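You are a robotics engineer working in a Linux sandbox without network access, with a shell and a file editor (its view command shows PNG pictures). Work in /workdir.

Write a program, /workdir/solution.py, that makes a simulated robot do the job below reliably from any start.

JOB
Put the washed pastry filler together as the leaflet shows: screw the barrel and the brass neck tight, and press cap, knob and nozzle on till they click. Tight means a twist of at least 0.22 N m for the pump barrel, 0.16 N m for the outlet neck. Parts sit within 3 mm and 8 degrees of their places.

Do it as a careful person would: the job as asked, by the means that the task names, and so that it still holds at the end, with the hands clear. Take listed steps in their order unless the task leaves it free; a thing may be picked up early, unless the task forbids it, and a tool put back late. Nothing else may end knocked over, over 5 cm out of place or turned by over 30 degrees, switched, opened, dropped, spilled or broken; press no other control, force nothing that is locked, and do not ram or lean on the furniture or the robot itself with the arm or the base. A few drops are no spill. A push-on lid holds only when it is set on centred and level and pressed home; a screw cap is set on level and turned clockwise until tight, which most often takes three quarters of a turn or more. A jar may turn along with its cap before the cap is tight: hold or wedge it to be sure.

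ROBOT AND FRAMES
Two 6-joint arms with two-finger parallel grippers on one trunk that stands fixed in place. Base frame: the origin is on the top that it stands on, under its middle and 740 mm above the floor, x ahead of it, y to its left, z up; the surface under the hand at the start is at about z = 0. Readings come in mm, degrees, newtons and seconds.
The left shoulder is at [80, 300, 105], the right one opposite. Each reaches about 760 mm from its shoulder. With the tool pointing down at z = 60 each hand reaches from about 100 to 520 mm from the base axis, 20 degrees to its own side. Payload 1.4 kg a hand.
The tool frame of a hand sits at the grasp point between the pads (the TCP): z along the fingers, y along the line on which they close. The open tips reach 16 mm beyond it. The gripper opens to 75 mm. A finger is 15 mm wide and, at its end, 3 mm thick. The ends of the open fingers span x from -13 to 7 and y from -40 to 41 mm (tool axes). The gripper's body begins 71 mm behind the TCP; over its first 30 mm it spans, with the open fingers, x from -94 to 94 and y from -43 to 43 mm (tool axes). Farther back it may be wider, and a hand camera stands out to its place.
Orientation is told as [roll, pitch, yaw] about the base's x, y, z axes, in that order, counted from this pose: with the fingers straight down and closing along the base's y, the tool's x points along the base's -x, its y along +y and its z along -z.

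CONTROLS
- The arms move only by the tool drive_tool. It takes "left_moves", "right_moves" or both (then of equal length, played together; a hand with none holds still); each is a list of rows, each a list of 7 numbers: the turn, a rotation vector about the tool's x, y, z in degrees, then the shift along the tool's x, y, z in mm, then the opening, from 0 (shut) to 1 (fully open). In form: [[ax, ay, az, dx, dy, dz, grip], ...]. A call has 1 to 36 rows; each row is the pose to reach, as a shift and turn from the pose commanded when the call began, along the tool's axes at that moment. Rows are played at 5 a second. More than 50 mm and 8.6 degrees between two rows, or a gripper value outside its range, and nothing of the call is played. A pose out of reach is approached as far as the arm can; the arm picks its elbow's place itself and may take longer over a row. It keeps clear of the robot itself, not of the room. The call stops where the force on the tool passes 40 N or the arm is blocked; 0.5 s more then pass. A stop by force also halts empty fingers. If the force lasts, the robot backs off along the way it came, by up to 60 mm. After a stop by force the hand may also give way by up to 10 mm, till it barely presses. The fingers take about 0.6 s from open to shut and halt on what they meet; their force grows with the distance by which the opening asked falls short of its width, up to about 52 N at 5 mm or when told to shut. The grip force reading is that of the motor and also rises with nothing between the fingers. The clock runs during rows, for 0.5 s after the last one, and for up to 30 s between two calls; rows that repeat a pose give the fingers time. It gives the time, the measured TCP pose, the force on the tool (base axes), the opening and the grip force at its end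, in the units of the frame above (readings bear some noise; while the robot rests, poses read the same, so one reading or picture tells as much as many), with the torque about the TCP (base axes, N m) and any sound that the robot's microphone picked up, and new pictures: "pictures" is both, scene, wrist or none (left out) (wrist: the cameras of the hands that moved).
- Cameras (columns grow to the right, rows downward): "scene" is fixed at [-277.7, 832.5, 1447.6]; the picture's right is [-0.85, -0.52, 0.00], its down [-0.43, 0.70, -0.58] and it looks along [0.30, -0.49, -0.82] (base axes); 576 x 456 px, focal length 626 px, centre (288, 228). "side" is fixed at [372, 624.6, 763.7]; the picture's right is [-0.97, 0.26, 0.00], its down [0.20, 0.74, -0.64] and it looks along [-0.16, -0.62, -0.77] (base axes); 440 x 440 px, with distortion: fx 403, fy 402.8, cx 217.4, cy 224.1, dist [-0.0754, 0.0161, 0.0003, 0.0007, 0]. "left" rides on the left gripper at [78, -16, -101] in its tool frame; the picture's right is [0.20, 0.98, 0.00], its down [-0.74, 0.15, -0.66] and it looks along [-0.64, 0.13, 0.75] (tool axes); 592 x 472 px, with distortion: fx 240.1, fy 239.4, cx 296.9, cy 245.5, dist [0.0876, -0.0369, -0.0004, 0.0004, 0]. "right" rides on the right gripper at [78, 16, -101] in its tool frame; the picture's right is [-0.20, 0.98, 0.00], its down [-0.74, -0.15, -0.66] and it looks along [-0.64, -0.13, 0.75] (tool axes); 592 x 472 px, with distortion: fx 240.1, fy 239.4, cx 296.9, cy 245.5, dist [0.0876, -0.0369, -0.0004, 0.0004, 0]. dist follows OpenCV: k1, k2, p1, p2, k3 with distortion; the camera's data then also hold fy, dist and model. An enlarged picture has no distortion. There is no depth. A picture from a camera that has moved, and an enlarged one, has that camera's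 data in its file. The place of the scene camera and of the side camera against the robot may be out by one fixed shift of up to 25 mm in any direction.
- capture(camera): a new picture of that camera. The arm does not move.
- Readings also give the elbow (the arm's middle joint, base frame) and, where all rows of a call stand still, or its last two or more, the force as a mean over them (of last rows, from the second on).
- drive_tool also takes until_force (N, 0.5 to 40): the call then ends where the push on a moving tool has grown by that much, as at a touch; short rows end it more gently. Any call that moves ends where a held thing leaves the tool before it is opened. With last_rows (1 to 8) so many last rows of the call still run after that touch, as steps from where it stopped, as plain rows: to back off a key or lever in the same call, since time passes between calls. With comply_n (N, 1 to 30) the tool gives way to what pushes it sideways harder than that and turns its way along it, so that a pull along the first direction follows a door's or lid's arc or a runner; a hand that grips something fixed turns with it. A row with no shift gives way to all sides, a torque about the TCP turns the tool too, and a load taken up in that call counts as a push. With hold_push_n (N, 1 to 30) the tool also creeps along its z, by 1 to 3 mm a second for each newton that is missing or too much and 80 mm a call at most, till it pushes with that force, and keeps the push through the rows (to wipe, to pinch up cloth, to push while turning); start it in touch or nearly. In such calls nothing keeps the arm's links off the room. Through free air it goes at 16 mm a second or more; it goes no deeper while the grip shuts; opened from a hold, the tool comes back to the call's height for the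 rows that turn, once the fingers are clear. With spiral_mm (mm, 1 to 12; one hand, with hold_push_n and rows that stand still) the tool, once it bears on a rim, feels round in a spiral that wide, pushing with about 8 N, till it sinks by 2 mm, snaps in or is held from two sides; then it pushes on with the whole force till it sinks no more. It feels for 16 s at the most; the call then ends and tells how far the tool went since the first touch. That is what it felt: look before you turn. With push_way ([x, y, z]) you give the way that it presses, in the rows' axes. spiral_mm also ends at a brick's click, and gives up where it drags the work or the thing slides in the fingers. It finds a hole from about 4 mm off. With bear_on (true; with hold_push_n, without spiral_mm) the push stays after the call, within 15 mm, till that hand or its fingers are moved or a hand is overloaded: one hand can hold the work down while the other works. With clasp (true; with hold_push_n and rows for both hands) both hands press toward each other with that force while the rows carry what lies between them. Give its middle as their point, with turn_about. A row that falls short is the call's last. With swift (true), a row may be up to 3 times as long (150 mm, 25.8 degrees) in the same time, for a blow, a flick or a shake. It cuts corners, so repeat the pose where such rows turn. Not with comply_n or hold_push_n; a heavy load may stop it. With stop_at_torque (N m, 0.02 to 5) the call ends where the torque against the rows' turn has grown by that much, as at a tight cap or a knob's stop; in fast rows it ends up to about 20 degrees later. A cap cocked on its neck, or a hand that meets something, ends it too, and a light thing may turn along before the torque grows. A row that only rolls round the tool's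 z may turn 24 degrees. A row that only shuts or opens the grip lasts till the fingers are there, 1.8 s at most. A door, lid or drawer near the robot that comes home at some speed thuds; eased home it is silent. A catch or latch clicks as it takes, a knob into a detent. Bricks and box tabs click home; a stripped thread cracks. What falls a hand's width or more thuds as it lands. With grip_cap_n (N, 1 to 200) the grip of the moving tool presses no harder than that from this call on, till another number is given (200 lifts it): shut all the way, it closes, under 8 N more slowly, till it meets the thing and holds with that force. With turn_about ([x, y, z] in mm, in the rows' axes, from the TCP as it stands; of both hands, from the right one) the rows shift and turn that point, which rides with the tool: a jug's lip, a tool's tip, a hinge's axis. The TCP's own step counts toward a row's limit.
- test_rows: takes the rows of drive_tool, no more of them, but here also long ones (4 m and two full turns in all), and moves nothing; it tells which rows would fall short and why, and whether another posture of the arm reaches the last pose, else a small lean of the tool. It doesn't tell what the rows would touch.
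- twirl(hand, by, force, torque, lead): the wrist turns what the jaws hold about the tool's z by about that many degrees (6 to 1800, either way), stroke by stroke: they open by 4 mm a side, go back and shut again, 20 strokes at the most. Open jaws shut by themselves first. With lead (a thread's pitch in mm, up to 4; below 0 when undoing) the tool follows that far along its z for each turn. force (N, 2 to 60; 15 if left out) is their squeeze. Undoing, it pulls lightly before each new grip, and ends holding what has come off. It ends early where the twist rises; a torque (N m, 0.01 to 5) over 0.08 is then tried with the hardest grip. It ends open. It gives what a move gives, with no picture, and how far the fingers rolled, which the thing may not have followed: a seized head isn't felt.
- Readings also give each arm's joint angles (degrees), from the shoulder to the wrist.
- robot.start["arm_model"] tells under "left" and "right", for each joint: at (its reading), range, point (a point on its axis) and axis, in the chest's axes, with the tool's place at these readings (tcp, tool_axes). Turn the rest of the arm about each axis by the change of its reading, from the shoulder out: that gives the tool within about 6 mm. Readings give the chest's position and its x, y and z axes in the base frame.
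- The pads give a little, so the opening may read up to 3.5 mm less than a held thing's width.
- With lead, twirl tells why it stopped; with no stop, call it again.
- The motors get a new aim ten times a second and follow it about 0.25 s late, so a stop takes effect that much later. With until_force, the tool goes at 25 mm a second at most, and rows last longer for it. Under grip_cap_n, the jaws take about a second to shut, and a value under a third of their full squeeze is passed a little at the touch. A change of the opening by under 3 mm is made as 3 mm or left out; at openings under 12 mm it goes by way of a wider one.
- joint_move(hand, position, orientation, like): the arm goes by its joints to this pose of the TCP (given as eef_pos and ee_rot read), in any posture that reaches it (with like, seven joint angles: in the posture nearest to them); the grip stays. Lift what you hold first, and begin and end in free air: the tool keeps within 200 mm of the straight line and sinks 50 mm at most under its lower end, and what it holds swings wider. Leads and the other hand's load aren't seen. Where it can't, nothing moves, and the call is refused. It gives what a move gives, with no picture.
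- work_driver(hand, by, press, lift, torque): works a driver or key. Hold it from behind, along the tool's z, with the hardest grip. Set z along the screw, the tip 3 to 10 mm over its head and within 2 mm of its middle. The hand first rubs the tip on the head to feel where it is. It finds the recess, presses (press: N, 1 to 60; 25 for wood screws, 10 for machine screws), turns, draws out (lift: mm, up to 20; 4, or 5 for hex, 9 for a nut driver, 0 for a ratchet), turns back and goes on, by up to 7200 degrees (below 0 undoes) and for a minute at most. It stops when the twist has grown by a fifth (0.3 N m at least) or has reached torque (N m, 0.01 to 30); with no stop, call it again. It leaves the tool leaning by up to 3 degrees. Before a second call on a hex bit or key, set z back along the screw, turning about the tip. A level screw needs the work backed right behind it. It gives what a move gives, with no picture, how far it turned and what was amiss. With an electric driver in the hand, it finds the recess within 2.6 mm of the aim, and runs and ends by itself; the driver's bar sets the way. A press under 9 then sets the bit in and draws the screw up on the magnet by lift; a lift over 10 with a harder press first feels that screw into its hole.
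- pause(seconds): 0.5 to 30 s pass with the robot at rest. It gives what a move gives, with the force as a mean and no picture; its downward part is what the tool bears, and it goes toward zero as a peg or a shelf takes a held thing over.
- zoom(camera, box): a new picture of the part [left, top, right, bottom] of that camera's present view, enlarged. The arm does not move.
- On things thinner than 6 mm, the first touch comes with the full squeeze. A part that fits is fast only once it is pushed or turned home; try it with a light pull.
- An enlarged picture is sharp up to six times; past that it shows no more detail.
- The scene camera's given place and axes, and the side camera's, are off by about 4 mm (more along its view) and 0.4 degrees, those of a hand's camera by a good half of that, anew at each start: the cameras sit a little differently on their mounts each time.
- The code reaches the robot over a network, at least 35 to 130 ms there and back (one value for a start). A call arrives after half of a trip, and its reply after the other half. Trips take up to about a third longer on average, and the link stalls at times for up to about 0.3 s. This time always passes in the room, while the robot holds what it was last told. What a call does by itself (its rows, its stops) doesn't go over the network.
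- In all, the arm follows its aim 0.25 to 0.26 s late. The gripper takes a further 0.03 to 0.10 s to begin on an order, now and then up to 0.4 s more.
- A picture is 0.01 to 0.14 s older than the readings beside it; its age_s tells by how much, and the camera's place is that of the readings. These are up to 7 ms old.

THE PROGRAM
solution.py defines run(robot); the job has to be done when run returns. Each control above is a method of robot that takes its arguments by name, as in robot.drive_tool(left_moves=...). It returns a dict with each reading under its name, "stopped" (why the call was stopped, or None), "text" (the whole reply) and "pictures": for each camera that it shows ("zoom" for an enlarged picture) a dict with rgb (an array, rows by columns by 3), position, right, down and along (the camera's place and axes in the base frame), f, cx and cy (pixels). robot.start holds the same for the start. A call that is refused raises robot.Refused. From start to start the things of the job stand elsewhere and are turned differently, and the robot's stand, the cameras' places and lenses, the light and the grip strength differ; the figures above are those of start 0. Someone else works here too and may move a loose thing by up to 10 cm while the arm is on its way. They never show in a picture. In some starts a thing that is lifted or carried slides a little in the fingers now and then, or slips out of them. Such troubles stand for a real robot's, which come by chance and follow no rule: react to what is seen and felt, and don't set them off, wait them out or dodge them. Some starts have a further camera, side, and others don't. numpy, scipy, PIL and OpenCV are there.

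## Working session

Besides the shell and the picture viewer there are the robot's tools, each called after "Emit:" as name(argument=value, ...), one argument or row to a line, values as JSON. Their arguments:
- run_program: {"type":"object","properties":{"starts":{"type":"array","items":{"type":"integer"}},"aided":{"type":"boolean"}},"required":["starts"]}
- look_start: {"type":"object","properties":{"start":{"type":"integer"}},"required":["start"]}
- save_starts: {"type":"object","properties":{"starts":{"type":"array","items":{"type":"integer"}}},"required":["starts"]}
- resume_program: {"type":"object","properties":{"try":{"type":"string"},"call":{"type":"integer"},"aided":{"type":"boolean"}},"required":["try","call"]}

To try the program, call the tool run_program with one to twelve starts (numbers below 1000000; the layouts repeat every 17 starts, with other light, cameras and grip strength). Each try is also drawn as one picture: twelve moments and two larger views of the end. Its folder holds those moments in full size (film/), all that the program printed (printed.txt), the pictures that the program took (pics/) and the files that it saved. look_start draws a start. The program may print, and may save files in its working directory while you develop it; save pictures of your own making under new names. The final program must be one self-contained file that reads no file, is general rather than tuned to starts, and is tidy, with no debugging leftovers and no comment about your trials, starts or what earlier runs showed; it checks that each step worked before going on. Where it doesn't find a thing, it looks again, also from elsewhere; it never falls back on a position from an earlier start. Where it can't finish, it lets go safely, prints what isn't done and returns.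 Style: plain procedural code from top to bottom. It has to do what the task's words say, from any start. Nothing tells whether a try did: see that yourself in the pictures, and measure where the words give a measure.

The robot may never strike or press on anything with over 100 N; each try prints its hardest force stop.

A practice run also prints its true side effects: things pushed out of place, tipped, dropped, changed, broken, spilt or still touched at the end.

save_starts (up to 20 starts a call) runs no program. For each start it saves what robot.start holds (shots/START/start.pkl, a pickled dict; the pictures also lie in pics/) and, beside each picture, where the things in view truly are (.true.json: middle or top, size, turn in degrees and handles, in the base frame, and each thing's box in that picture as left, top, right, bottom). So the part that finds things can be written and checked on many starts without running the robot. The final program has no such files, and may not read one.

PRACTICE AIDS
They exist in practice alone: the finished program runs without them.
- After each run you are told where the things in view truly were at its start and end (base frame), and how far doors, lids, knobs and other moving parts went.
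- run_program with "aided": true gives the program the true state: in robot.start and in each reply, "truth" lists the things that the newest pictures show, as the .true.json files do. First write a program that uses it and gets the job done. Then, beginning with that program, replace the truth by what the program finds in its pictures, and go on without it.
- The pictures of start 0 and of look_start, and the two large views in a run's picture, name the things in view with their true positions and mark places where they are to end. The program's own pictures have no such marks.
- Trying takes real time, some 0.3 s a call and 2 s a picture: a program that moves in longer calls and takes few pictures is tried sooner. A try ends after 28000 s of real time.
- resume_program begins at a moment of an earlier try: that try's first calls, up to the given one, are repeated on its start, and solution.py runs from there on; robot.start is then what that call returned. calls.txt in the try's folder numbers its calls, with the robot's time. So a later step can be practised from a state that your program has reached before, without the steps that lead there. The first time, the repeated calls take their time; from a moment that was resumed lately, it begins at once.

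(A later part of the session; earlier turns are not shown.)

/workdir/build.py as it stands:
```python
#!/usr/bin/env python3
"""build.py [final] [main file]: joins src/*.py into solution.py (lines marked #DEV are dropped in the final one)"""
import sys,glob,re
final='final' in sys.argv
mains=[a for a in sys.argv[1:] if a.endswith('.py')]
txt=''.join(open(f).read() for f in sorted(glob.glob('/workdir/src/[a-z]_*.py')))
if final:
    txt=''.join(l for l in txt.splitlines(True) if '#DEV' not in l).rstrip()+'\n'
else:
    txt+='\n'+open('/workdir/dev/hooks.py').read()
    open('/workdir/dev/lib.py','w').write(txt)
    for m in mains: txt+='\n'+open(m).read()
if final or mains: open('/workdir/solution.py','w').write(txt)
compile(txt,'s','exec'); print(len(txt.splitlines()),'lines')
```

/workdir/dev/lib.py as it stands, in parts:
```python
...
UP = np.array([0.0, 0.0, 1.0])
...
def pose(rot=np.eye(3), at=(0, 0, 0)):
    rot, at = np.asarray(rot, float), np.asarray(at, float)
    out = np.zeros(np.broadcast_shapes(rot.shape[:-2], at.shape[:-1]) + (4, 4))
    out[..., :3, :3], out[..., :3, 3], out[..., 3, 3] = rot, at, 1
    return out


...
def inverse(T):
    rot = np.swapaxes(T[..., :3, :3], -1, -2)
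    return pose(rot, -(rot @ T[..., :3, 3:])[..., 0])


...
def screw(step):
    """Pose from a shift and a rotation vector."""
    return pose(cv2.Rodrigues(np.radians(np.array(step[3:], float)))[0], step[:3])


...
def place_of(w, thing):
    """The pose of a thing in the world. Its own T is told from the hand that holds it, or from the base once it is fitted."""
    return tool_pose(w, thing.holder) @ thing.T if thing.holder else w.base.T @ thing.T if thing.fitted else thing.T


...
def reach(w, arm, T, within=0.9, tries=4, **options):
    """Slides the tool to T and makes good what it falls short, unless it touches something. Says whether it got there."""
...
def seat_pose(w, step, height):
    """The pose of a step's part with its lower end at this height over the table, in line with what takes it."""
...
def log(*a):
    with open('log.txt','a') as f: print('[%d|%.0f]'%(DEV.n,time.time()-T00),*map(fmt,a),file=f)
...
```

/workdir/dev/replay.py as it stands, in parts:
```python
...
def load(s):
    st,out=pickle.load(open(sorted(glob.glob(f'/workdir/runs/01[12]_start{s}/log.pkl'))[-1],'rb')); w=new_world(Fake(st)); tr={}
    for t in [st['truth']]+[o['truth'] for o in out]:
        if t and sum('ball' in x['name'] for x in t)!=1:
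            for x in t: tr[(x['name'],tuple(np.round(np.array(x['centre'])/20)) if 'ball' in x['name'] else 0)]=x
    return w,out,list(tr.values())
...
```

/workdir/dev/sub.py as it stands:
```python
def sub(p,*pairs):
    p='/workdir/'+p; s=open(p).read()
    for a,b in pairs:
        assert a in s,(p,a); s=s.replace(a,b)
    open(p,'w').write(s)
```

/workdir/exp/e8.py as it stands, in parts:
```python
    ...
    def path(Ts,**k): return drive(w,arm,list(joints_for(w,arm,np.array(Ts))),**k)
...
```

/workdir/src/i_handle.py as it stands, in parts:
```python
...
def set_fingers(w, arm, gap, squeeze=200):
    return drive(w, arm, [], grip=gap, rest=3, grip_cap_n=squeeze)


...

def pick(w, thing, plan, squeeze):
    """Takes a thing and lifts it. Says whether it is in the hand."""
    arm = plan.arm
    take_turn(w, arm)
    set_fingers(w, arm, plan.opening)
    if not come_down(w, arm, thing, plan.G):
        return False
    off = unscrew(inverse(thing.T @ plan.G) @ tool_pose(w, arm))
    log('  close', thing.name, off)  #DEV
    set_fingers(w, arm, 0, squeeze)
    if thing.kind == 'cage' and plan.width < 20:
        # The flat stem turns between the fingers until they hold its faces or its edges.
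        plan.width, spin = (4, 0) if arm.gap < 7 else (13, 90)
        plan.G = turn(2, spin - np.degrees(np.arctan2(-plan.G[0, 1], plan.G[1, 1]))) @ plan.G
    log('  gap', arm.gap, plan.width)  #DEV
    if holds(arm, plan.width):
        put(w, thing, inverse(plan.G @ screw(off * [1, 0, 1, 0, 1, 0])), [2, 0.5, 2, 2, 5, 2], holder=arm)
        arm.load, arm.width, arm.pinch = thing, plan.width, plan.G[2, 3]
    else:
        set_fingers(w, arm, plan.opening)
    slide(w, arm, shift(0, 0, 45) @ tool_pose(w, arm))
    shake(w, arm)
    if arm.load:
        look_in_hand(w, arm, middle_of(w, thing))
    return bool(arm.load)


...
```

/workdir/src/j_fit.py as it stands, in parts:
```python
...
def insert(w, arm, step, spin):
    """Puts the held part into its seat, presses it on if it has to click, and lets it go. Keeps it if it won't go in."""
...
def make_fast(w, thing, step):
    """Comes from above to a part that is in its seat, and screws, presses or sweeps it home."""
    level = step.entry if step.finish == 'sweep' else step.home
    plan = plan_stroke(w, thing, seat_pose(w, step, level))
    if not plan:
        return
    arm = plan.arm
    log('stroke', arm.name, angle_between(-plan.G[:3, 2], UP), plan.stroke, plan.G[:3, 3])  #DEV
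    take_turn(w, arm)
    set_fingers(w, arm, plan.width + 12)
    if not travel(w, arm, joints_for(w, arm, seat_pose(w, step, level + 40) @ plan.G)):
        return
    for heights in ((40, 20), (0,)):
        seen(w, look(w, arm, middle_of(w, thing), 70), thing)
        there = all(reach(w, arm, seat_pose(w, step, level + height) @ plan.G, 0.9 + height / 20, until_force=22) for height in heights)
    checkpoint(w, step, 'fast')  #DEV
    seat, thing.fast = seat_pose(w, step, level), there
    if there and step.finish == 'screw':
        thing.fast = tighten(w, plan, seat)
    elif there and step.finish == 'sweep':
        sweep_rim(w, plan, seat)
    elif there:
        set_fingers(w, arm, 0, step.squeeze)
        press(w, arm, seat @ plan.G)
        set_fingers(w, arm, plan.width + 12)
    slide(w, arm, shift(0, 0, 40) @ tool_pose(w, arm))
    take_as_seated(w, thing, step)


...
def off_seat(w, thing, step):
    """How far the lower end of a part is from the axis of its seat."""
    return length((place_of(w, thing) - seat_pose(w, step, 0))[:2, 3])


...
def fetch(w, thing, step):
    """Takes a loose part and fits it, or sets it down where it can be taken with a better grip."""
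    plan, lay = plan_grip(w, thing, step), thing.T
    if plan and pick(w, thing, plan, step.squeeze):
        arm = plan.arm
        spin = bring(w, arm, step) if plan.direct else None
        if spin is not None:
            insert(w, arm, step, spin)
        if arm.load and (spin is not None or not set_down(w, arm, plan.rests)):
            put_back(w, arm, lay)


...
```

```bash
cd /workdir && cat src/e_room.py src/f_move.py src/g_survey.py; cat dev/hooks.py
```

```text
# ---------------------------------------------------------------- keeping clear

def finger_balls():
    out = []
    for z in (14.5, 10, 5, -1, -7, -14, -23, -34, -48):
        r = np.interp(-z, (-16, 12, 50), (3, 7, 23)) / 2
        back = np.interp(-z, (-16, 12, 32, 48), (-5, -30, -55, -98))
        out += [(x, r, z, r) for x in np.linspace(7 - r, back + r, 4 if z > -20 else 5)]
    return np.array(out)


FINGER_BALLS = finger_balls()
PALM_BALLS = np.array([(x, y, -72, 16) for x in (-5, -25, -45, -65, -83) for y in (-32, -11, 11, 32)]
                      + [(-44, 0, -100, 33), (-44, 0, -130, 33), (-82, 0, -92, 19), (0, 0, -112, 16), (25, 0, -112, 18), (50, 0, -112, 22)])
LINK_BALLS = ((1, (0, 0, 90), 45), (1, (0, 0, 180), 45), (2, (0, 0, 0), 50), (2, (70, 0, 55), 40), (2, (160, 0, 60), 35),
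              (3, (0, 0, 0), 45), (3, (50, 0, -60), 42), (4, (0, 0, 0), 40))
# The room round both feet that the robot keeps its hands out of, seen from either foot.
FEET = shape([([(0, -64), (78, -64), (78, 80), (0, 80)], (0, y)) for y in (-600, 0, 600)],
             [np.add(block(46, 117, -64, -14), (0, y, 0)) for y in (-600, 0, 600)])
PARK = {name: np.array([side * 60, -25, 95, 70, 0, 0.0]) for name, side in zip(HANDS, (1, -1))}


def hand_balls(arm, gap):
    """Centres and radii of balls that fill the gripper, in the tool's frame, for one opening or for many."""
    balls = np.r_[FINGER_BALLS, FINGER_BALLS * [1, -1, 1, 1], PALM_BALLS, [[84, arm.mount[1, 3], -106, 25]]]
    sides = np.r_[np.repeat([0.5, -0.5], len(FINGER_BALLS)), np.zeros(len(PALM_BALLS) + 1)]
    return balls + np.multiply.outer(gap, np.outer(sides, [0, 1, 0, 0]))


def link_balls(w, arm, q):
    frames = chain(q + joint_errors(w, arm, q))
    foot = foot_pose(w, arm)
    centres = np.concatenate([carry(foot @ frames[link], [at]) for link, at, _ in LINK_BALLS], -2)
    return foot @ frames[-1], centres, np.array([ball[2] for ball in LINK_BALLS], float)


def room_round(w, centres, radii):
    """For each set of balls, the smallest gap to the table and to the things on it."""
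    gaps = centres[..., 2] - radii
    if w.base.T is not None:
        gaps = np.minimum(gaps, WALL - (centres - w.base.T[:3, 3]) @ w.base.T[:3, 1] - radii)
    for thing in w.things.values():
        if thing.T is not None and not thing.holder:
            T = place_of(w, thing)
            near = np.nonzero(centres[..., 2] - radii < carry(T, thing.body.skin)[:, 2].max() + 40)
            points = carry(inverse(T), centres[near])
            close = ((points > thing.body.low - 40 - radii[near[1], None]) & (points < thing.body.high + 40 + radii[near[1], None])).all(1)
            near = near[0][close], near[1][close]
            gaps[near] = np.minimum(gaps[near], distance_to(thing.body, points[close]) - radii[near[1]])
    return gaps


def room_to_itself(q, balls):
    """For each posture, the gap between the hand and the arms' feet, or between its camera and its upper arm."""
    frames = chain(q)
    centres, radii = carry(frames[-1], balls[..., :3]), np.broadcast_to(balls[..., 3], (len(q), balls.shape[-2]))
    camera = carry(inverse(frames[1]), centres[:, -1:])[:, 0]
    gaps = length(camera - np.clip(camera, 0, 264 * UP)) - radii[:, -1] - 42
    near = length(frames[-1][:, :2, 3] - np.round(frames[-1][:, :2, 3] / 600) * (0, 600)) < 280
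    to_feet = distance_to(FEET, centres[near].reshape(-1, 3)).reshape(radii[near].shape) - radii[near]
    gaps[near] = np.minimum(gaps[near], to_feet.min(1))
    return gaps


def clearance(w, arm, q, gap=None):
    """For each posture, the smallest gap between the arm and everything else, 40 at the most.

    With no opening given, it is for the hand as it is, with what it holds and the other arm where it stands."""
    T, links, link_radii = link_balls(w, arm, q)
    balls = hand_balls(arm, arm.gap if gap is None else gap)
    own = room_to_itself(q, balls)
    if gap is None and arm.load:
        points = carry(arm.load.T, arm.load.body.skin)
        balls = np.r_[balls, np.c_[points, np.zeros(len(points))]]
    centres = np.concatenate([carry(T, balls[..., :3]), links], 1)
    radii = np.r_[balls.reshape(-1, *balls.shape[-2:])[0, :, 3], link_radii]
    gaps = np.minimum(room_round(w, centres, radii).min(1), own)
    if gap is None:
        other = w.arms[HANDS[arm.name == 'left']]
        tool, places, sizes = link_balls(w, other, other.q)
        for centre, size in (*zip(places, sizes + 10), (carry(tool, [-20, 0, -60]), 125)):
            gaps = np.minimum(gaps, (length(centres[:, ::-1][:, ::2] - centre) - radii[::-1][::2]).min(1) - size)
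    return np.minimum(gaps, 40)


def route(w, arm, goal, margin):
    """Postures that lead to the goal through free air, or None. The margin shrinks toward ends that have less."""
    ends = np.array([arm.q, goal])
    tools = link_balls(w, arm, ends)[0]
    lifts = [[0, -8, 0, 0, 0, 0], [0, -18, 0, 0, 0, 0], [0, -8, -14, 14, 0, 0], [0, -32, 8, 0, 0, 0], [0, -20, -20, 20, 0, 0]]
    strays = np.random.default_rng(0).normal([0, -12, 0, 0, 0, 0], [20, 14, 18, 25, 25, 25], (30, 6))
    nodes = np.r_[np.clip(ends[:, None] + np.r_[lifts, strays], LOW + 3, HIGH - 3).reshape(-1, 6),
                  [[q[0], -15, 85, 70, 0, q[5]] for q in ends],
                  *[joints_for(w, arm, shift(0, 0, up) @ tools @ shift(0, 0, -back)) for up, back in ((40, 0), (100, 0), (20, 50))]]
    limit = np.minimum(clearance(w, arm, ends) - 1.5, margin)

    def free(qs):
        away = length(link_balls(w, arm, qs)[0][:, None, :3, 3] - tools[:, :3, 3])
        return clearance(w, arm, qs) > np.minimum((limit + 0.2 * away).min(1), margin)

    nodes = nodes[joint_room(nodes) > 0]
    nodes = np.r_[ends, nodes[free(nodes)]]
    costs, passed = length((nodes[:, None] - nodes) * [1.5, 1.5, 1, 0.7, 0.5, 0.3]) + 3, set()
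    for _ in range(250):
        onward, path = dijkstra(costs, indices=1, return_predecessors=True)[1], [0]
        while path[-1] > 1 or len(path) == 1:
            path.append(onward[path[-1]])
        if path[-1] < 0:
            break
        for a, b in zip(path, path[1:]):
            if (a, b) not in passed and not free(np.array(waypoints(nodes[a], [nodes[b]], 12, 5))).all():
                costs[[a, b]] += 2
                costs[:, [a, b]] += 2
                costs[a, b] = costs[b, a] = np.inf
                break
            passed.add((a, b))
        else:
            return list(nodes[path[1:]])
    return None


def views_of(w, arm, target, distance, slant=12, floor=0, avoid=()):
    """Postures from which the camera sees the target well, best first; avoid lists directions that were tried."""
    bearing, lean, roll, far, aim = np.random.default_rng(0).uniform([0, 0, 0, -0.25, 14], [360, 70, 360, 0.7, 32], (14000, 5)).T
    cameras = shift(*target) @ turn(2, bearing) @ turn(1, lean) @ shift(0, 0, distance * np.exp(far)) @ turn(0, 180) @ turn(2, roll) @ turn(0, -aim)
    tools = cameras @ inverse(arm.mount)
    q = joints_for(w, arm, tools)
    cost = np.abs(lean - slant) + 70 * np.abs(far) + 0.5 * np.abs(aim - 25) + 0.12 * length(q - arm.q) + 0.15 * np.abs(q[:, 4])
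    for way in avoid:
        cost += 1.5 * np.maximum(35 - angle_between(cameras[:, :3, 3] - target, way), 0)
    best = np.nonzero(joint_room(q) > 3)[0]
    balls = hand_balls(arm, 75)
    best = best[(carry(tools[best], balls[:, :3])[..., 2] - balls[:, 3]).min(1, initial=999) > floor]
    for thing in w.things.values():
        if thing.T is not None and not thing.holder and length(middle_of(w, thing) - target) > 15:
            back = inverse(place_of(w, thing))
            cost[best] += 60 * hidden_by(thing.body, carry(back, cameras[best, :3, 3]), carry(back, target + 3 * UP))
    for batch in np.array_split(best[np.argsort(cost[best])][:600], 10):
        yield from q[batch[clearance(w, arm, q[batch]) > 22]] if len(batch) else ()


# ---------------------------------------------------------------- moving

class Slipped(Exception):
    """The held part has left the fingers."""


def holds(arm, width):
    return max(width - 6, 0.4 * width) < arm.gap < width + 3


def waypoints(start, goals, step=40, swing=8):
    """The joint angles of the rows that lead through the goals."""
    out = []
    for goal in goals:
        n = 1
        while True:
            qs = start + (goal - start) * np.linspace(0, 1, n + 1)[:, None]
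            T = chain(qs)[-1]
            moves = inverse(T[:-1]) @ T[1:]
            angles = np.degrees(np.arccos(np.clip((np.trace(moves, axis1=1, axis2=2) - 2) / 2, -1, 1)))
            excess = max(length(moves[:, :3, 3]).max() / step, angles.max() / swing)
            if excess <= 1:
                break
            n = int(n * excess) + 1
        out += list(qs[1:])
        start = goal
    return out


def drive(w, arm, goals, grip=None, rest=1, step=40, **options):
    """Leads the joints through the goals. Their aim runs a little ahead, to make up for friction. Returns the last reply."""
    arm.grip = arm.grip if grip is None else float(np.clip(grip / 75, 0, 1))
    before, aims, passed = arm.aim - arm.lead, [arm.aim], [arm.q, *goals[:-1]]
    for goal in goals:
        arm.lead = np.clip(arm.lead + 0.3 * (goal - before), np.minimum(arm.lead, -0.55 * LAG), np.maximum(arm.lead, 0.55 * LAG))
        aims.append(goal + arm.lead)
        before = goal
    path = waypoints(arm.aim, aims[1:], step) + aims[-1:] * rest
    for i in range(0, len(path), 36):
        rows = [[*np.roll(unscrew(inverse(chain(arm.aim)[-1]) @ T), 3).tolist(), arm.grip] for T in chain(np.array(path[i:i + 36]))[-1]]
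        reply = read(w, w.robot.drive_tool(**{arm.name + '_moves': rows}, **options))
        arm.aim = arm.q + arm.lead if reply['stopped'] else path[i:i + 36][-1]
        if reply['stopped']:
            break
    for move in np.diff([*passed, arm.q], axis=0):
        arm.way = np.clip(arm.way + move / 0.14, -1, 1)
    if arm.load and not arm.gap > 0.4 * arm.width:
        put(w, arm.load, at_rest(w, arm.load.body, np.eye(4), middle_of(w, arm.load)), [0] * 6)
        arm.load = None
        raise Slipped
    return reply


def in_reach(postures):
    """The postures up to the first one that the arm can't take."""
    return list(takewhile(lambda q: joint_room(q) > -1.5, postures))


def settle(arm, gain=0.65):
    """In free air, learns how far the joints trail their aim."""
    lag = arm.aim - arm.q
    excess = lag - np.clip(lag, -1.3 * LAG, 1.3 * LAG)
    arm.aim, arm.lead = arm.aim - excess, arm.lead + gain * (lag - excess - arm.lead)


def aim_pose(w, arm):
    """Where the tool would be if nothing held it up."""
    return tool_pose(w, arm, arm.aim - arm.lead)


def slide(w, arm, T, step=10, **options):
    """Moves the tool in a straight line to T, as far as the arm reaches."""
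    here = aim_pose(w, arm)
    move = unscrew(inverse(here) @ T)
    count = int(max(length(move[:3]) / step, length(move[3:]) / 5)) + 1
    q = joints_for(w, arm, np.array([here @ screw(move * (i + 1) / count) for i in range(count)]))
    return drive(w, arm, in_reach(q), **options)


def miss(w, arm, T):
    """How far the tool is from T, along the world's axes."""
    return tool_pose(w, arm)[:3, 3] - T[:3, 3]


def reach(w, arm, T, within=0.9, tries=4, **options):
    """Slides the tool to T and makes good what it falls short, unless it touches something. Says whether it got there."""
    force = arm.force
    for _ in range(tries):
        if slide(w, arm, T, **options)['stopped'] or length(miss(w, arm, T)) > 10:
            return False
        settle(arm)
        log('   reach', miss(w, arm, T))  #DEV
        if length(miss(w, arm, T) * [1, 1, 0.6]) < within or arm.force[2] > force[2] + 12:
            break
    return length(miss(w, arm, T)) < 2 + within


def travel(w, arm, goal):
    """Takes the arm to a posture through free air, gently if it carries something. Says whether it got there."""
    way = route(w, arm, goal, 20) or route(w, arm, goal, 6) if joint_room(goal) > -1.5 else None
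    if way is None:
        log('no route', arm.q, goal)  #DEV
        return False
    stopped = drive(w, arm, way, step=14 if arm.load else 40)['stopped']
    settle(arm, 1)
    return not stopped and length(arm.q - goal) < 8


def take_turn(w, arm):
    """Parks the other arm, so that this one has the table to itself."""
    other = w.arms[HANDS[arm.name == 'left']]
    if length(other.q - PARK[other.name]) > 10 and not travel(w, other, PARK[other.name]):
        drive(w, other, [other.q - [0, 20, 0, 0, 0, 0], PARK[other.name]])


def go_and_see(w, arm, target, distance, **wishes):
    """Takes the arm's camera to a view of the target. Says whether it got there."""
    return any(travel(w, arm, q) for q in islice(views_of(w, arm, target, distance, **wishes), 6))


def zoom_box(w, arm, target, half):
    """The box of the camera's view that shows so many mm round the target."""
    at = carry(inverse(camera_pose(w, arm)), target)
    size = np.clip(half * arm.lens.focal[1] / at[2] * 2 / arm.lens.size[1], 0.2, 0.99) * arm.lens.size
    corner = np.clip(project(arm.lens, at)[0] - size / 2, 0, arm.lens.size - size)
    return np.r_[corner, corner + size]


# ---------------------------------------------------------------- looking round

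def nearest_arm(w, point):
    return min(w.arms.values(), key=lambda arm: length(arm.foot[:2, 3] - point[:2]))


def look(w, arm, target, half):
    """An enlarged picture of the target, by which the arm takes its bearings on the base and the boards."""
    pic = picture(w, arm, zoom_box(w, arm, target, half))
    marks = [t for t in w.things.values() if t.T is not None and (t.name in FIXTURES[:3] or t.fitted)]
    pic.marks = [t.name for t in marks if getattr(follow(w, pic, t), 'good', False)]
    return pic


def flat(T):
    return shift(T[0, 3], T[1, 3], 0) @ turn(2, np.degrees(np.arctan2(T[1, 0], T[0, 0])))


def first_glance(w):
    """Rough poses of the base and of both boards, from pictures taken high over the table."""
    pics = []
    for arm, side in zip(w.arms.values(), (1, -1)):
        drive(w, arm, [arm.q - [0, 15, 0, 0, 0, 0]])
        for swing, gap in ((-45, 24), (-10, 50), (25, 75)):
            drive(w, arm, [np.array([side * swing, -22, 102, 85, 0, 0.0])], grip=gap)
            pics.append(picture(w, arm))
            follow_fingers(w, picture(w, arm, [198, 140, 395, 297]))
        drive(w, arm, [PARK[arm.name]])
    boards = []
    for score, T in guesses(w, w.things['pump board'], pics, [(350, 0)], 700):
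        if score > 0.3 and all(length(T[:3, 3] - other[:3, 3]) > 220 for other in boards):
            boards.append(T)
    centre = np.mean([T[:2, 3] for T in boards[:2]], 0) if len(boards) > 1 else (350, 0)
    return [T for _, T in guesses(w, w.base, pics, [centre], 160 if len(boards) > 1 else 600)[:1]], boards[:2]


def pin_down(w, arm, names, near):
    """Tells which of the fixtures stands near a point, and sets the arm's bearings by it."""
    tried = []
    for _ in range(3):
        if go_and_see(w, arm, near, 320, floor=150, avoid=tried):
            pic = picture(w, arm, zoom_box(w, arm, near, 190))
            tried.append(pic.pose[:3, 3] - near)
            seen = []
            for thing in map(w.things.get, names):
                kept = thing.T, w.P.copy()
                seen.append((find(w, thing, [pic], [near], 140), thing.T, thing))
                thing.T, w.P = kept
            log('pin', arm.name, [(t.name, round(s, 2)) for s, _, t in seen])  #DEV
            score, T, thing = max(seen, key=lambda item: item[0])
            if score:
                if thing.T is None:
                    put(w, thing, flat(T), [30, 30, 0.1, 0.05, 0.05, 8])
                if getattr(follow(w, pic, thing, least=0.3, start=inverse(pic.pose) @ T), 'good', False):
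                    return True
    return False


def find_fixtures(w):
    """Finds the base, the boards and the leaflet that stands behind the base. Says whether the base was found."""
    bases, boards = first_glance(w)
    if not bases:
        return False
    leaflet = w.things['leaflet']

    def behind(T):
        return flat(T) @ turn(2, 180 * (T[:2, 1] @ T[:2, 3] < 0)) @ shift(0, 255, 0)

    put(w, leaflet, behind(bases[0]), [0] * 6)
    for arm in sorted(w.arms.values(), key=lambda arm: length(arm.foot[:3, 3] - bases[0][:3, 3])):
        take_turn(w, arm)
        if not pin_down(w, arm, ['base'], bases[0][:3, 3] + 30 * UP):
            return False
        put(w, leaflet, behind(w.base.T), [30, 12, 0.1, 0.05, 0.05, 2])
        for T in boards:
            if nearest_arm(w, T[:3, 3] - bases[0][:3, 3]) is arm:
                pin_down(w, arm, [name for name in FIXTURES[1:3] if w.things[name].T is None], T[:3, 3])
    return True


def sweep(w, spots, times, most):
    """Pictures that show each of the spots so many times, taken by the nearer arm."""
    pics = []
    spots = spots[room_round(w, spots[:, None] + 8 * UP, np.zeros(1))[:, 0] > 0]
    need = np.full(len(spots), float(times))
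    near = np.exp(-(length(spots[:, None] - spots) / 130) ** 2)
    mine = {name: np.array([nearest_arm(w, spot).name == name for spot in spots]) for name in HANDS}
    for arm in w.arms.values():
        for _ in range(most):
            wish = near @ (need * mine[arm.name]) ** 2
            if wish.max() < 2.5:
                break
            take_turn(w, arm)
            target = spots[wish.argmax()]
            if go_and_see(w, arm, target, 320, floor=150, avoid=[pic.pose[:3, 3] - target for pic in pics[-2:]]):
                pic = look(w, arm, target, 190)
                local = carry(inverse(pic.pose), spots)
                need -= project(pic.lens, local)[1] & ~in_front(blockers_of(w, pic, None), local) & (length(local) < 550)
                pic.from_base = inverse(w.base.T) @ pic.pose
                pics.append(pic)
            need = np.maximum(need - 0.4 * near[wish.argmax()], 0)
    for pic in pics:
        pic.pose = w.base.T @ pic.from_base
    return pics


def table_spots(w, along=700, ahead=WALL - 25, behind=425):
    """Spots within reach on the table: so far to either side of the base, toward the wall and toward the robot."""
    spots = np.stack(np.meshgrid(np.arange(-along, along + 1, 50), np.arange(-behind, ahead + 1, 50), 20), -1)
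    spots = carry(w.base.T, spots.reshape(-1, 3))
    return spots[[length(spot - nearest_arm(w, spot).foot[:3, 3]) < 750 for spot in spots]]


def survey(w):
    """Finds the loose parts round the base and the boards."""
    pics = [pic for pic in sweep(w, table_spots(w, 450, 200, 200), 3, 8) if pic.marks]
    dump(w, pics)  #DEV
    leaflet, guess = w.things['leaflet'], w.things['leaflet'].T
    if not best_of(w, leaflet, [guess @ shift(x, 0, 0) for x in (0, -45, 45, -90, 90)], pics, [18, 12, 0.1, 0.05, 0.05, 2], 0.3):
        put(w, leaflet, guess, [0] * 6)
    for name in NAMES[len(FIXTURES):]:
        score = find(w, w.things[name], pics, table_spots(w, 450, 200, 250), 50, 0.3)
        log(name, score, true_error(w, w.things[name]))  #DEV


import pickle, time, os, sys
np.set_printoptions(precision=2,suppress=True,linewidth=200)
cv2.setNumThreads(1)
def short(n): return n if 'board' in n else n.split()[-1]
def truth_poses(truth):
    """name -> candidate poses from a truth list"""
    out={}; nb=0
    for t in truth:
        n=short(t['name']); c=np.array(t['centre'],float)
        if n=='ball': n=('ball','ball 2')[nb]; nb+=1
        if n in ('base','hopper board','pump board','leaflet'): out[n]=[shift(c[0],c[1],0)@turn(2,t['yaw'])]; continue
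        b=SHAPES[n.rstrip(' 2')]
        if t['tilt']<3 or t['tilt']>177 or 'ball' in n: out[n]=[pose(at=c)@turn(2,t['yaw'])@turn(0,0 if 'ball' in n else t['tilt'])@pose(at=-b.middle)]
        else: out[n]=[pose(at=c)@turn(2,a)@turn(1,t['tilt'])@turn(2,s)@pose(at=-b.middle) for a in range(0,360,20) for s in ((0,60,120) if n=='cage' else (0,))]
    return out
def overlay(w,pic,k=1,fingers=True):
    im=cv2.resize((255*(pic.rgb8/255)**.8).astype(np.uint8),None,fx=k,fy=k,interpolation=cv2.INTER_CUBIC); items=blockers_of(w,pic,None); n=10 if pic.q is pic.arm.q else 5
    for i,(b,T) in enumerate(items):
        if i>=n or (i%5<2 and fingers):
            e=visible_edges(pic,b,T,items[:i]+items[i+1:])
            for (u,v),c in zip(e.pixels*k,e.contour): im[int(v),int(u):int(u)+2]=(0,255,0) if c else (255,0,255)
    return im
T00=time.time(); TRUE={}; DEV=Bag(n=0,pics=[],w=None)
def fmt(x):
    if isinstance(x,(float,np.floating)): return '%.2f'%x
    if isinstance(x,np.ndarray): return '['+' '.join('%.1f'%v if np.abs(x).max()>.95 else '%.2f'%v for v in x.ravel())+']'
    if isinstance(x,(tuple,list)): return '('+' '.join(map(fmt,x))+')'
    if isinstance(x,dict) and 'centre' in x: return '%s yaw %d tilt %d'%(np.array(x['centre']).astype(int),x['yaw'],x['tilt'])
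    return str(x)
def log(*a):
    with open('log.txt','a') as f: print('[%d|%.0f]'%(DEV.n,time.time()-T00),*map(fmt,a),file=f)
def note_truth(tr):
    if not tr: return
    balls=[t for t in tr if 'ball' in t['name']]
    for t in tr:
        if 'ball' not in t['name']: TRUE[short(t['name'])]=t
    if len(balls)==2: TRUE['ball'],TRUE['ball 2']=balls
    DEV.balls=balls
class Spy:
    def __init__(s,r): s.r=r; s.start=r.start; s.Refused=r.Refused; note_truth(r.start.get('truth'))
    def __getattr__(s,k):
        def f(**a):
            r=getattr(s.r,k)(**a); DEV.n+=1; note_truth(r.get('truth')); DEV.last=r
            if 'left_joint angles' in r: open('q.txt','a').write('%d %s %s\n'%(DEV.n,k,' '.join(str(v) for h in HANDS for v in r[h+'_joint angles']+r[h+'_force'])))
            if r.get('stopped'): log('STOP',k,r['stopped'][:110])
            if r.get('heard'): log('HEARD',r['heard'])
            return r
        return f
def true_error(w,t):
    c=[TRUE[k] for k in TRUE if k.rstrip(' 2')==t.kind]+(getattr(DEV,'balls',[]) if t.kind=='ball' else [])
    if not c or t.T is None: return None
    c=min(c,key=lambda x:length(middle_of(w,t)-x['centre'])); B=truth_poses([TRUE['base']])['base'][0]
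    e=carry(inverse(w.base.T),middle_of(w,t))-carry(inverse(B),c['centre'])
    return '%s tilt %.0f/%d'%(np.round(e,1),angle_between(place_of(w,t)[:3,2],UP),c['tilt'])
def dump(w,pics,name='survey'):
    pics=[Bag(**{k:v for k,v in vars(p).items() if k not in('lab','tint','rgb8','arm','chroma')},arm=p.arm.name,cast=np.median((np.log(p.rgb8/255+.02)[...,::2]-np.log(p.rgb8/255+.02)[...,1:2]-p.chroma)[::20,::20].reshape(-1,2),0),png=cv2.imencode('.png',p.rgb8)[1]) for p in pics]
    things={n:t.T for n,t in w.things.items()}; arms={n:Bag(**vars(a)) for n,a in w.arms.items()}
    pickle.dump((w.x,w.P,things,arms,pics,dict(TRUE)),open(name+'.pkl','wb'))
def snap(w,pic,tag):
    os.makedirs('ov',exist_ok=True); cv2.imwrite('ov/%03d_%s.jpg'%(DEV.n,tag.replace(' ','_')),overlay(w,pic)[...,::-1],[cv2.IMWRITE_JPEG_QUALITY,92])
def keep_state(w,arm,shot):
    if not isinstance(w.robot,Spy): return
    os.makedirs('st',exist_ok=True)
    things={n:dict(T=t.T,holder=t.holder and t.holder.name,fitted=t.fitted) for n,t in w.things.items()}
    arms={n:Bag(**dict(vars(a),load=a.load and a.load.name)) for n,a in w.arms.items()}
    pickle.dump((w.x,w.P,things,arms,arm.name,dict(shot,rgb=cv2.imencode('.png',shot['rgb'])[1]),dict(TRUE)),open('st/%03d.pkl'%DEV.n,'wb'))
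def pack(w):
    things={n:dict(T=t.T,holder=t.holder and t.holder.name,fitted=t.fitted,fast=t.fast) for n,t in w.things.items()}
    arms={n:Bag(**dict(vars(a),load=a.load and a.load.name)) for n,a in w.arms.items()}
    return (w.x,w.P,things,arms,dict(TRUE))
def checkpoint(w,step,tag=''):
    os.makedirs('cp',exist_ok=True); pickle.dump(pack(w),open('cp/%04d.pkl'%DEV.n,'wb')); log('== CP',DEV.n,step.name,tag)
def restore(robot,path):
    x,P,things,arms,TR=pickle.load(open(path,'rb'))[:5]; TRUE.update(TR if isinstance(TR,dict) else {})
    w=Bag(clicks=0,robot=robot and Spy(robot),arms=arms,things={},x=x,P=P); DEV.n=int(os.path.basename(path)[:-4])
    for i,name in enumerate(NAMES):
        kind=name.rstrip(' 2'); v=things[name]
        w.things[name]=Bag(name=name,kind=kind,body=SHAPES[kind],colour=LOOKS[kind][0],slots=np.arange(6)+72+6*i,T=v['T'],holder=arms.get(v['holder']),fitted=v['fitted'],fast=v.get('fast',False),tried=[],not_at=[])
    for a in arms.values(): a.load=w.things.get(a.load); a.lead=getattr(a,'lead',a.aim-a.q)
    w.base=w.things['base']; return w
```

```bash
cd /workdir && cp -r src src_bak5 && python3 - <<'E'
import sys; sys.path.insert(0,'dev')
from sub import sub
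sub('src/i_handle.py',
('def pick(w, thing, plan, squeeze):','''def straighten(w, arm, step):
    """Sets a held part upright that has caught askew in its seat, so that it doesn't bind as it is lifted."""
    T = place_of(w, arm.load)
    if off_seat(w, arm.load, step) < 15 and T[2, 2] > 0.8 and T[2, 3] > step.home:
        upright = screw([0, 0, 0, *np.degrees(np.cross(T[:3, 2], UP))]) @ T
        log('  straighten', T[:3, 3], T[:3, 2])  #DEV
        reach(w, arm, pose(upright[:3, :3], seat_pose(w, step, T[2, 3] + 5)[:3, 3]) @ inverse(arm.load.T), 1.5, 2)


def pick(w, thing, plan, step):'''),
('set_fingers(w, arm, 0, squeeze)\n    if thing.kind','set_fingers(w, arm, 0, step.squeeze)\n    if thing.kind'),
('plan.width, plan.G[2, 3]\n','plan.width, plan.G[2, 3]\n        straighten(w, arm, step)\n'))
sub('src/j_fit.py',('pick(w, thing, plan, step.squeeze)','pick(w, thing, plan, step)'))
E
cat dev/res.sh exp/r2.py; dev/res.sh 026_start39 598 7 9 exp/r2.py; ls runs | tail -5
```

```text
#!/bin/bash
# res.sh RUN CALL FIRST LAST [main]
cd /workdir; (echo "RUN,CALL,FIRST,LAST='$1',$2,$3,$4"; cat ${5:-exp/r.py}) > /tmp/main.py; python3 build.py /tmp/main.py
def run(robot):
    w=restore(robot,'/workdir/runs/%s/cp/%04d.pkl'%(RUN,CALL))
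    step=STEPS[FIRST]; thing=w.things[step.name]
    take_as_seated(w,thing,step); log('H',seated_height(w,thing,step))
    for step in STEPS[FIRST:LAST]:
        if not do_step(w,step): print('failed',step.name); break
    checkpoint(w,step,'end')
1963 lines
026_start45
026_start46
026_start49
026_start50
027_start39
```

Emit:
resume_program(
  try="026_start39",
  call=598,
  aided=true,
)

```text
start 39: the program ran to its end; ended at 1201 s after 91 calls; force stops 0; side effects: none; picture: runs/028_start39/film.png
truly, at the start (base frame, mm): valve ball middle [274.0, 389.0, 27.0], turned -80.0 degrees; valve ball middle [265.0, 438.0, 27.0], turned -80.0 degrees; valve cage middle [177.0, 496.0, 23.0], turned 87.0 degrees; hopper middle [427.0, 407.0, 56.0], turned -167.0 degrees; hopper cover middle [383.0, 554.0, 27.0], turned 165.0 degrees; gasket middle [332.0, 409.0, 23.0], turned -80.0 degrees; piston middle [444.0, -67.0, 70.0], turned -133.0 degrees; drip collar middle [135.0, -84.0, 7.0], turned -1.0 degrees; pump barrel middle [410.0, -5.0, 50.0], turned 90.0 degrees; barrel cap middle [181.0, -166.0, 8.0], turned -179.0 degrees; plunger knob middle [403.0, -132.0, 25.0], turned 66.0 degrees; outlet neck middle [441.0, 71.0, 16.0], turned -155.0 degrees; nozzle middle [333.0, -94.0, 22.0], turned -51.0 degrees; pastry filler base middle [345.0, 215.0, 25.0], turned -90.0 degrees; filler leaflet middle [600.0, 207.0, 133.0], turned -90.0 degrees; hopper board middle [345.0, 473.0, 12.0], turned -80.0 degrees
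truly, at the end (base frame, mm): valve ball middle [345.0, 293.0, 27.0], turned -103.0 degrees; valve cage middle [345.0, 293.0, 44.0], turned 0.0 degrees; hopper middle [427.0, 407.0, 56.0], turned -167.0 degrees; hopper cover middle [383.0, 554.0, 27.0], turned 165.0 degrees; piston middle [345.0, 203.0, 96.0], turned -111.0 degrees; drip collar middle [135.0, -84.0, 7.0], turned -1.0 degrees; pump barrel middle [344.0, 203.0, 76.0], turned 107.0 degrees; barrel cap middle [344.0, 203.0, 112.0], turned -62.0 degrees; plunger knob middle [345.0, 203.0, 154.0], turned 93.0 degrees; outlet neck middle [344.0, 131.0, 62.0], turned -176.0 degrees; nozzle middle [330.0, -97.0, 21.0], turned -112.0 degrees; pastry filler base middle [345.0, 215.0, 25.0], turned -90.0 degrees; filler leaflet middle [600.0, 207.0, 133.0], turned -90.0 degrees; pump board middle [340.0, -55.0, 11.0], turned -90.0 degrees; hopper board middle [345.0, 473.0, 12.0], turned -80.0 degrees
```

```bash
cd /workdir && grep -v reach runs/028_start39/log.txt | cut -c1-170 | head -70
```

```text
[601|8]   see cap (0.05 0.87 0.17 [-0.10 -0.07 -0.77 -0.19 -0.07 -0.00]) 2 [ 5.1 -5.1 -4.9] tilt 0/22
[603|11]   see cap (0.08 0.85 0.58 [-0.21 -0.02 0.19 0.21 -0.59 -0.00]) 3 [ 5.1 -5.1 -4.9] tilt 0/22
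[605|14]   see cap (0.08 0.89 2.58 [0.1 -0.2 -3.9 -0.4 -0.2 0.0]) 1 [ 5.1 -5.1 -4.9] tilt 0/22
[605|14] LOOSE
[609|25] inspect cap [354.1 200.8 112.0] 0.49 [0.6 0.7 0.5] tilt 23/22
[609|25] H inf
[609|25] == CP 609 cap 
[613|35] inspect cap [360.0 205.3 117.4] 0.48 [0.5 0.9 0.4] tilt 23/22
[613|35] plan cap left lean -37 G [-2.6 0.0 9.8] first 10.98 last 6.72 onward 6.72 0
[616|41]   see cap (0.53 0.86 0.30 [0.46 0.55 -0.14 -0.02 -0.37 0.00]) 4 [-0.   0.9  0.1] tilt 22/22
[619|45]   see cap (0.56 0.87 0.61 [-0.12 0.21 0.10 -0.08 -0.05 -0.01]) 4 [-0.2  0.9  0.1] tilt 22/22
[622|48]   close cap [-0.26 0.50 0.35 -0.08 -0.05 0.05]
[623|50]   gap 46.80 49
[623|50]   straighten [358.1 203.5 109.7] [0.28 0.25 0.93]
[626|60]   slid? [0.59 0.59 0.11 0.10 0.07 0.18 0.25 0.11 0.18]
[626|60]   see cap (0.59 0.79 0.13 [-0.25 -0.15 0.04 -0.62 -0.18 0.04]) 4 [-0.1  0.5  0.3] tilt 1/1
[629|68]   see cap (0.67 0.79 0.07 [0.04 0.08 -0.08 0.04 0.04 -0.03]) 3 [-0.   1.   0.8] tilt 1/1
[629|68]   over seat [-0.3 1.1 0.7 0.5 -0.1 -0.1]
[631|72]   slid? [0.61 0.62 0.12 0.12 0.11 0.18 0.17 0.12 0.22]
[631|72]   see cap (0.61 0.79 0.03 [-0.01 0.02 0.03 0.12 -0.06 -0.01]) 3 [-0.5  0.3  0.3] tilt 0/0
[631|72]   over seat [-0.61 0.30 0.16 0.38 -0.12 -0.24]
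[633|78] == CP 633 cap held 60
[635|83]   slid? [0.63 0.64 0.18 0.15 0.07 0.21 0.36 0.19 0.20]
[635|83]   see cap (0.64 0.71 0.02 [-0.06 -0.03 -0.00 0.00 0.08 0.01]) 3 [-0.5 -0.3  0.5] tilt 0/0
[635|83]   depth 9.61 [0.3 0.3 2.6] [0.14 -0.10 0.06 0.07 0.07 0.01]
[636|87]   down 133.76 [1.6 0.3 2.6]
[638|90]   see cap (0.68 0.70 0.02 [-0.01 -0.04 -0.01 -0.03 -0.02 0.01]) 2 [0.1 0.7 0.5] tilt 0/0
[638|90]   over seat [-0.6 -0.4 -2.1 -0.3 0.3 0.1]
[640|95]   slid? [0.60 0.59 0.13 0.12 0.05 0.16 0.34 0.10 0.19]
[640|95]   see cap (0.60 0.70 0.03 [-0.07 -0.04 0.02 0.03 -0.08 0.01]) 1 [-0.8 -0.1  1.1] tilt 0/0
[640|95]   over seat [-0.4 -0.4 -1.5 -0.3 0.2 0.1]
[641|97] == CP 641 cap held 60
[643|101]   slid? [0.58 0.58 0.12 0.12 0.05 0.16 0.39 0.11 0.15]
[643|101]   see cap (0.58 0.67 0.02 [0.04 -0.01 -0.04 -0.00 0.11 0.00]) 1 [-0.2  0.1  1. ] tilt 0/0
[643|101]   depth 7.63 [0.4 -0.9 4.2] [-0.01 -0.00 0.02 0.04 0.06 -0.03]
[644|104]   down 105.39 [-1.8 0.4 9.0]
[645|107] HEARD snap
[645|107]   press 10 [-5.5 2.8 17.2] [-0.9 0.7 -3.8]
[650|114]   see cap (0.69 0.84 0.08 [0.10 0.03 -0.04 0.00 -0.05 -0.00]) 3 [0.2 1.3 0.3] tilt 0/0
[650|114]   true 104.13 [344 203 112] yaw -62 tilt 0 (104.00 120.00)
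[650|114] == CP 650 knob 
[655|124] inspect knob [407.0 -134.9 21.9] 0.76 [-0.3  1.5 -1.3] tilt 1/0
[655|125] plan knob left lean -37 G [-7.4 0.0 21.2] first 18.96 last 6.08 onward 6.08 0
[659|136]   see knob (0.65 0.92 0.28 [0.50 -0.28 -0.52 -0.02 0.32 0.02]) 1 [-0.1  1.9 -0.6] tilt 0/0
[662|139]   see knob (0.48 0.91 0.55 [-0.24 -0.34 -0.09 0.14 0.09 -0.04]) 1 [ 0.1  1.8 -0.7] tilt 0/0
[669|144]   close knob [1.1 0.2 1.2 -0.1 -0.2 0.1]
[670|145]   gap 31.00 32.00
[672|149]   slid? [0.52 0.53 0.12 0.09 0.04 0.31 0.52 0.20 0.12]
[672|149]   see knob (0.52 0.80 0.26 [0.16 -0.07 0.92 -0.26 0.11 0.07]) 1 [-0.4  1.3  0.1] tilt 1/1
[675|163]   slid? [0.52 0.51 0.12 0.09 0.09 0.31 0.52 0.20 0.12]
[675|163]   see knob (0.52 0.79 0.03 [0.10 -0.08 0.02 -0.05 -0.02 0.01]) 1 [0.3 1.1 0.7] tilt 0/0
[675|163]   over seat [-0.16 0.82 -0.39 -0.38 -0.13 0.43]
[679|170]   slid? [0.50 0.52 0.12 0.10 0.05 0.31 0.52 0.19 0.17]
[679|170]   see knob (0.50 0.79 0.03 [-0.10 0.05 -0.00 0.03 0.11 -0.01]) 1 [0.4 1.  0.4] tilt 0/0
[679|170]   over seat [0.1 -0.5 -1.8 -0.1 0.2 0.2]
[680|171] == CP 680 knob held 117
[682|176]   slid? [0.54 0.54 0.13 0.11 0.04 0.33 0.53 0.20 0.13]
[682|176]   see knob (0.54 0.79 0.01 [0.03 -0.04 0.00 -0.09 0.02 0.00]) 1 [0.  1.4 0.1] tilt 0/0
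[682|176]   depth 6.97 [3.3 -0.8 1.2] [-0.02 0.02 0.00 -0.04 0.00 0.00]
[683|179]   down 143.12 [2.0 -1.0 4.3]
[684|182] HEARD snap
[684|182]   press 10 [-3.0 0.5 15.4] [1.1 -0.2 -2.7]
[689|189]   see knob (0.79 1 0.07 [-0.03 -0.03 -0.01 0.09 0.16 -0.00]) 6 [ 0.4 -0.1  1. ] tilt 0/0
[689|190]   true 142.39 [345 203 154] yaw 93 tilt 0 (142.00 167.00)
[689|190] == CP 689 knob end
```

```bash
cd /workdir && python3 build.py exp/none.py
```

```text
1956 lines
```

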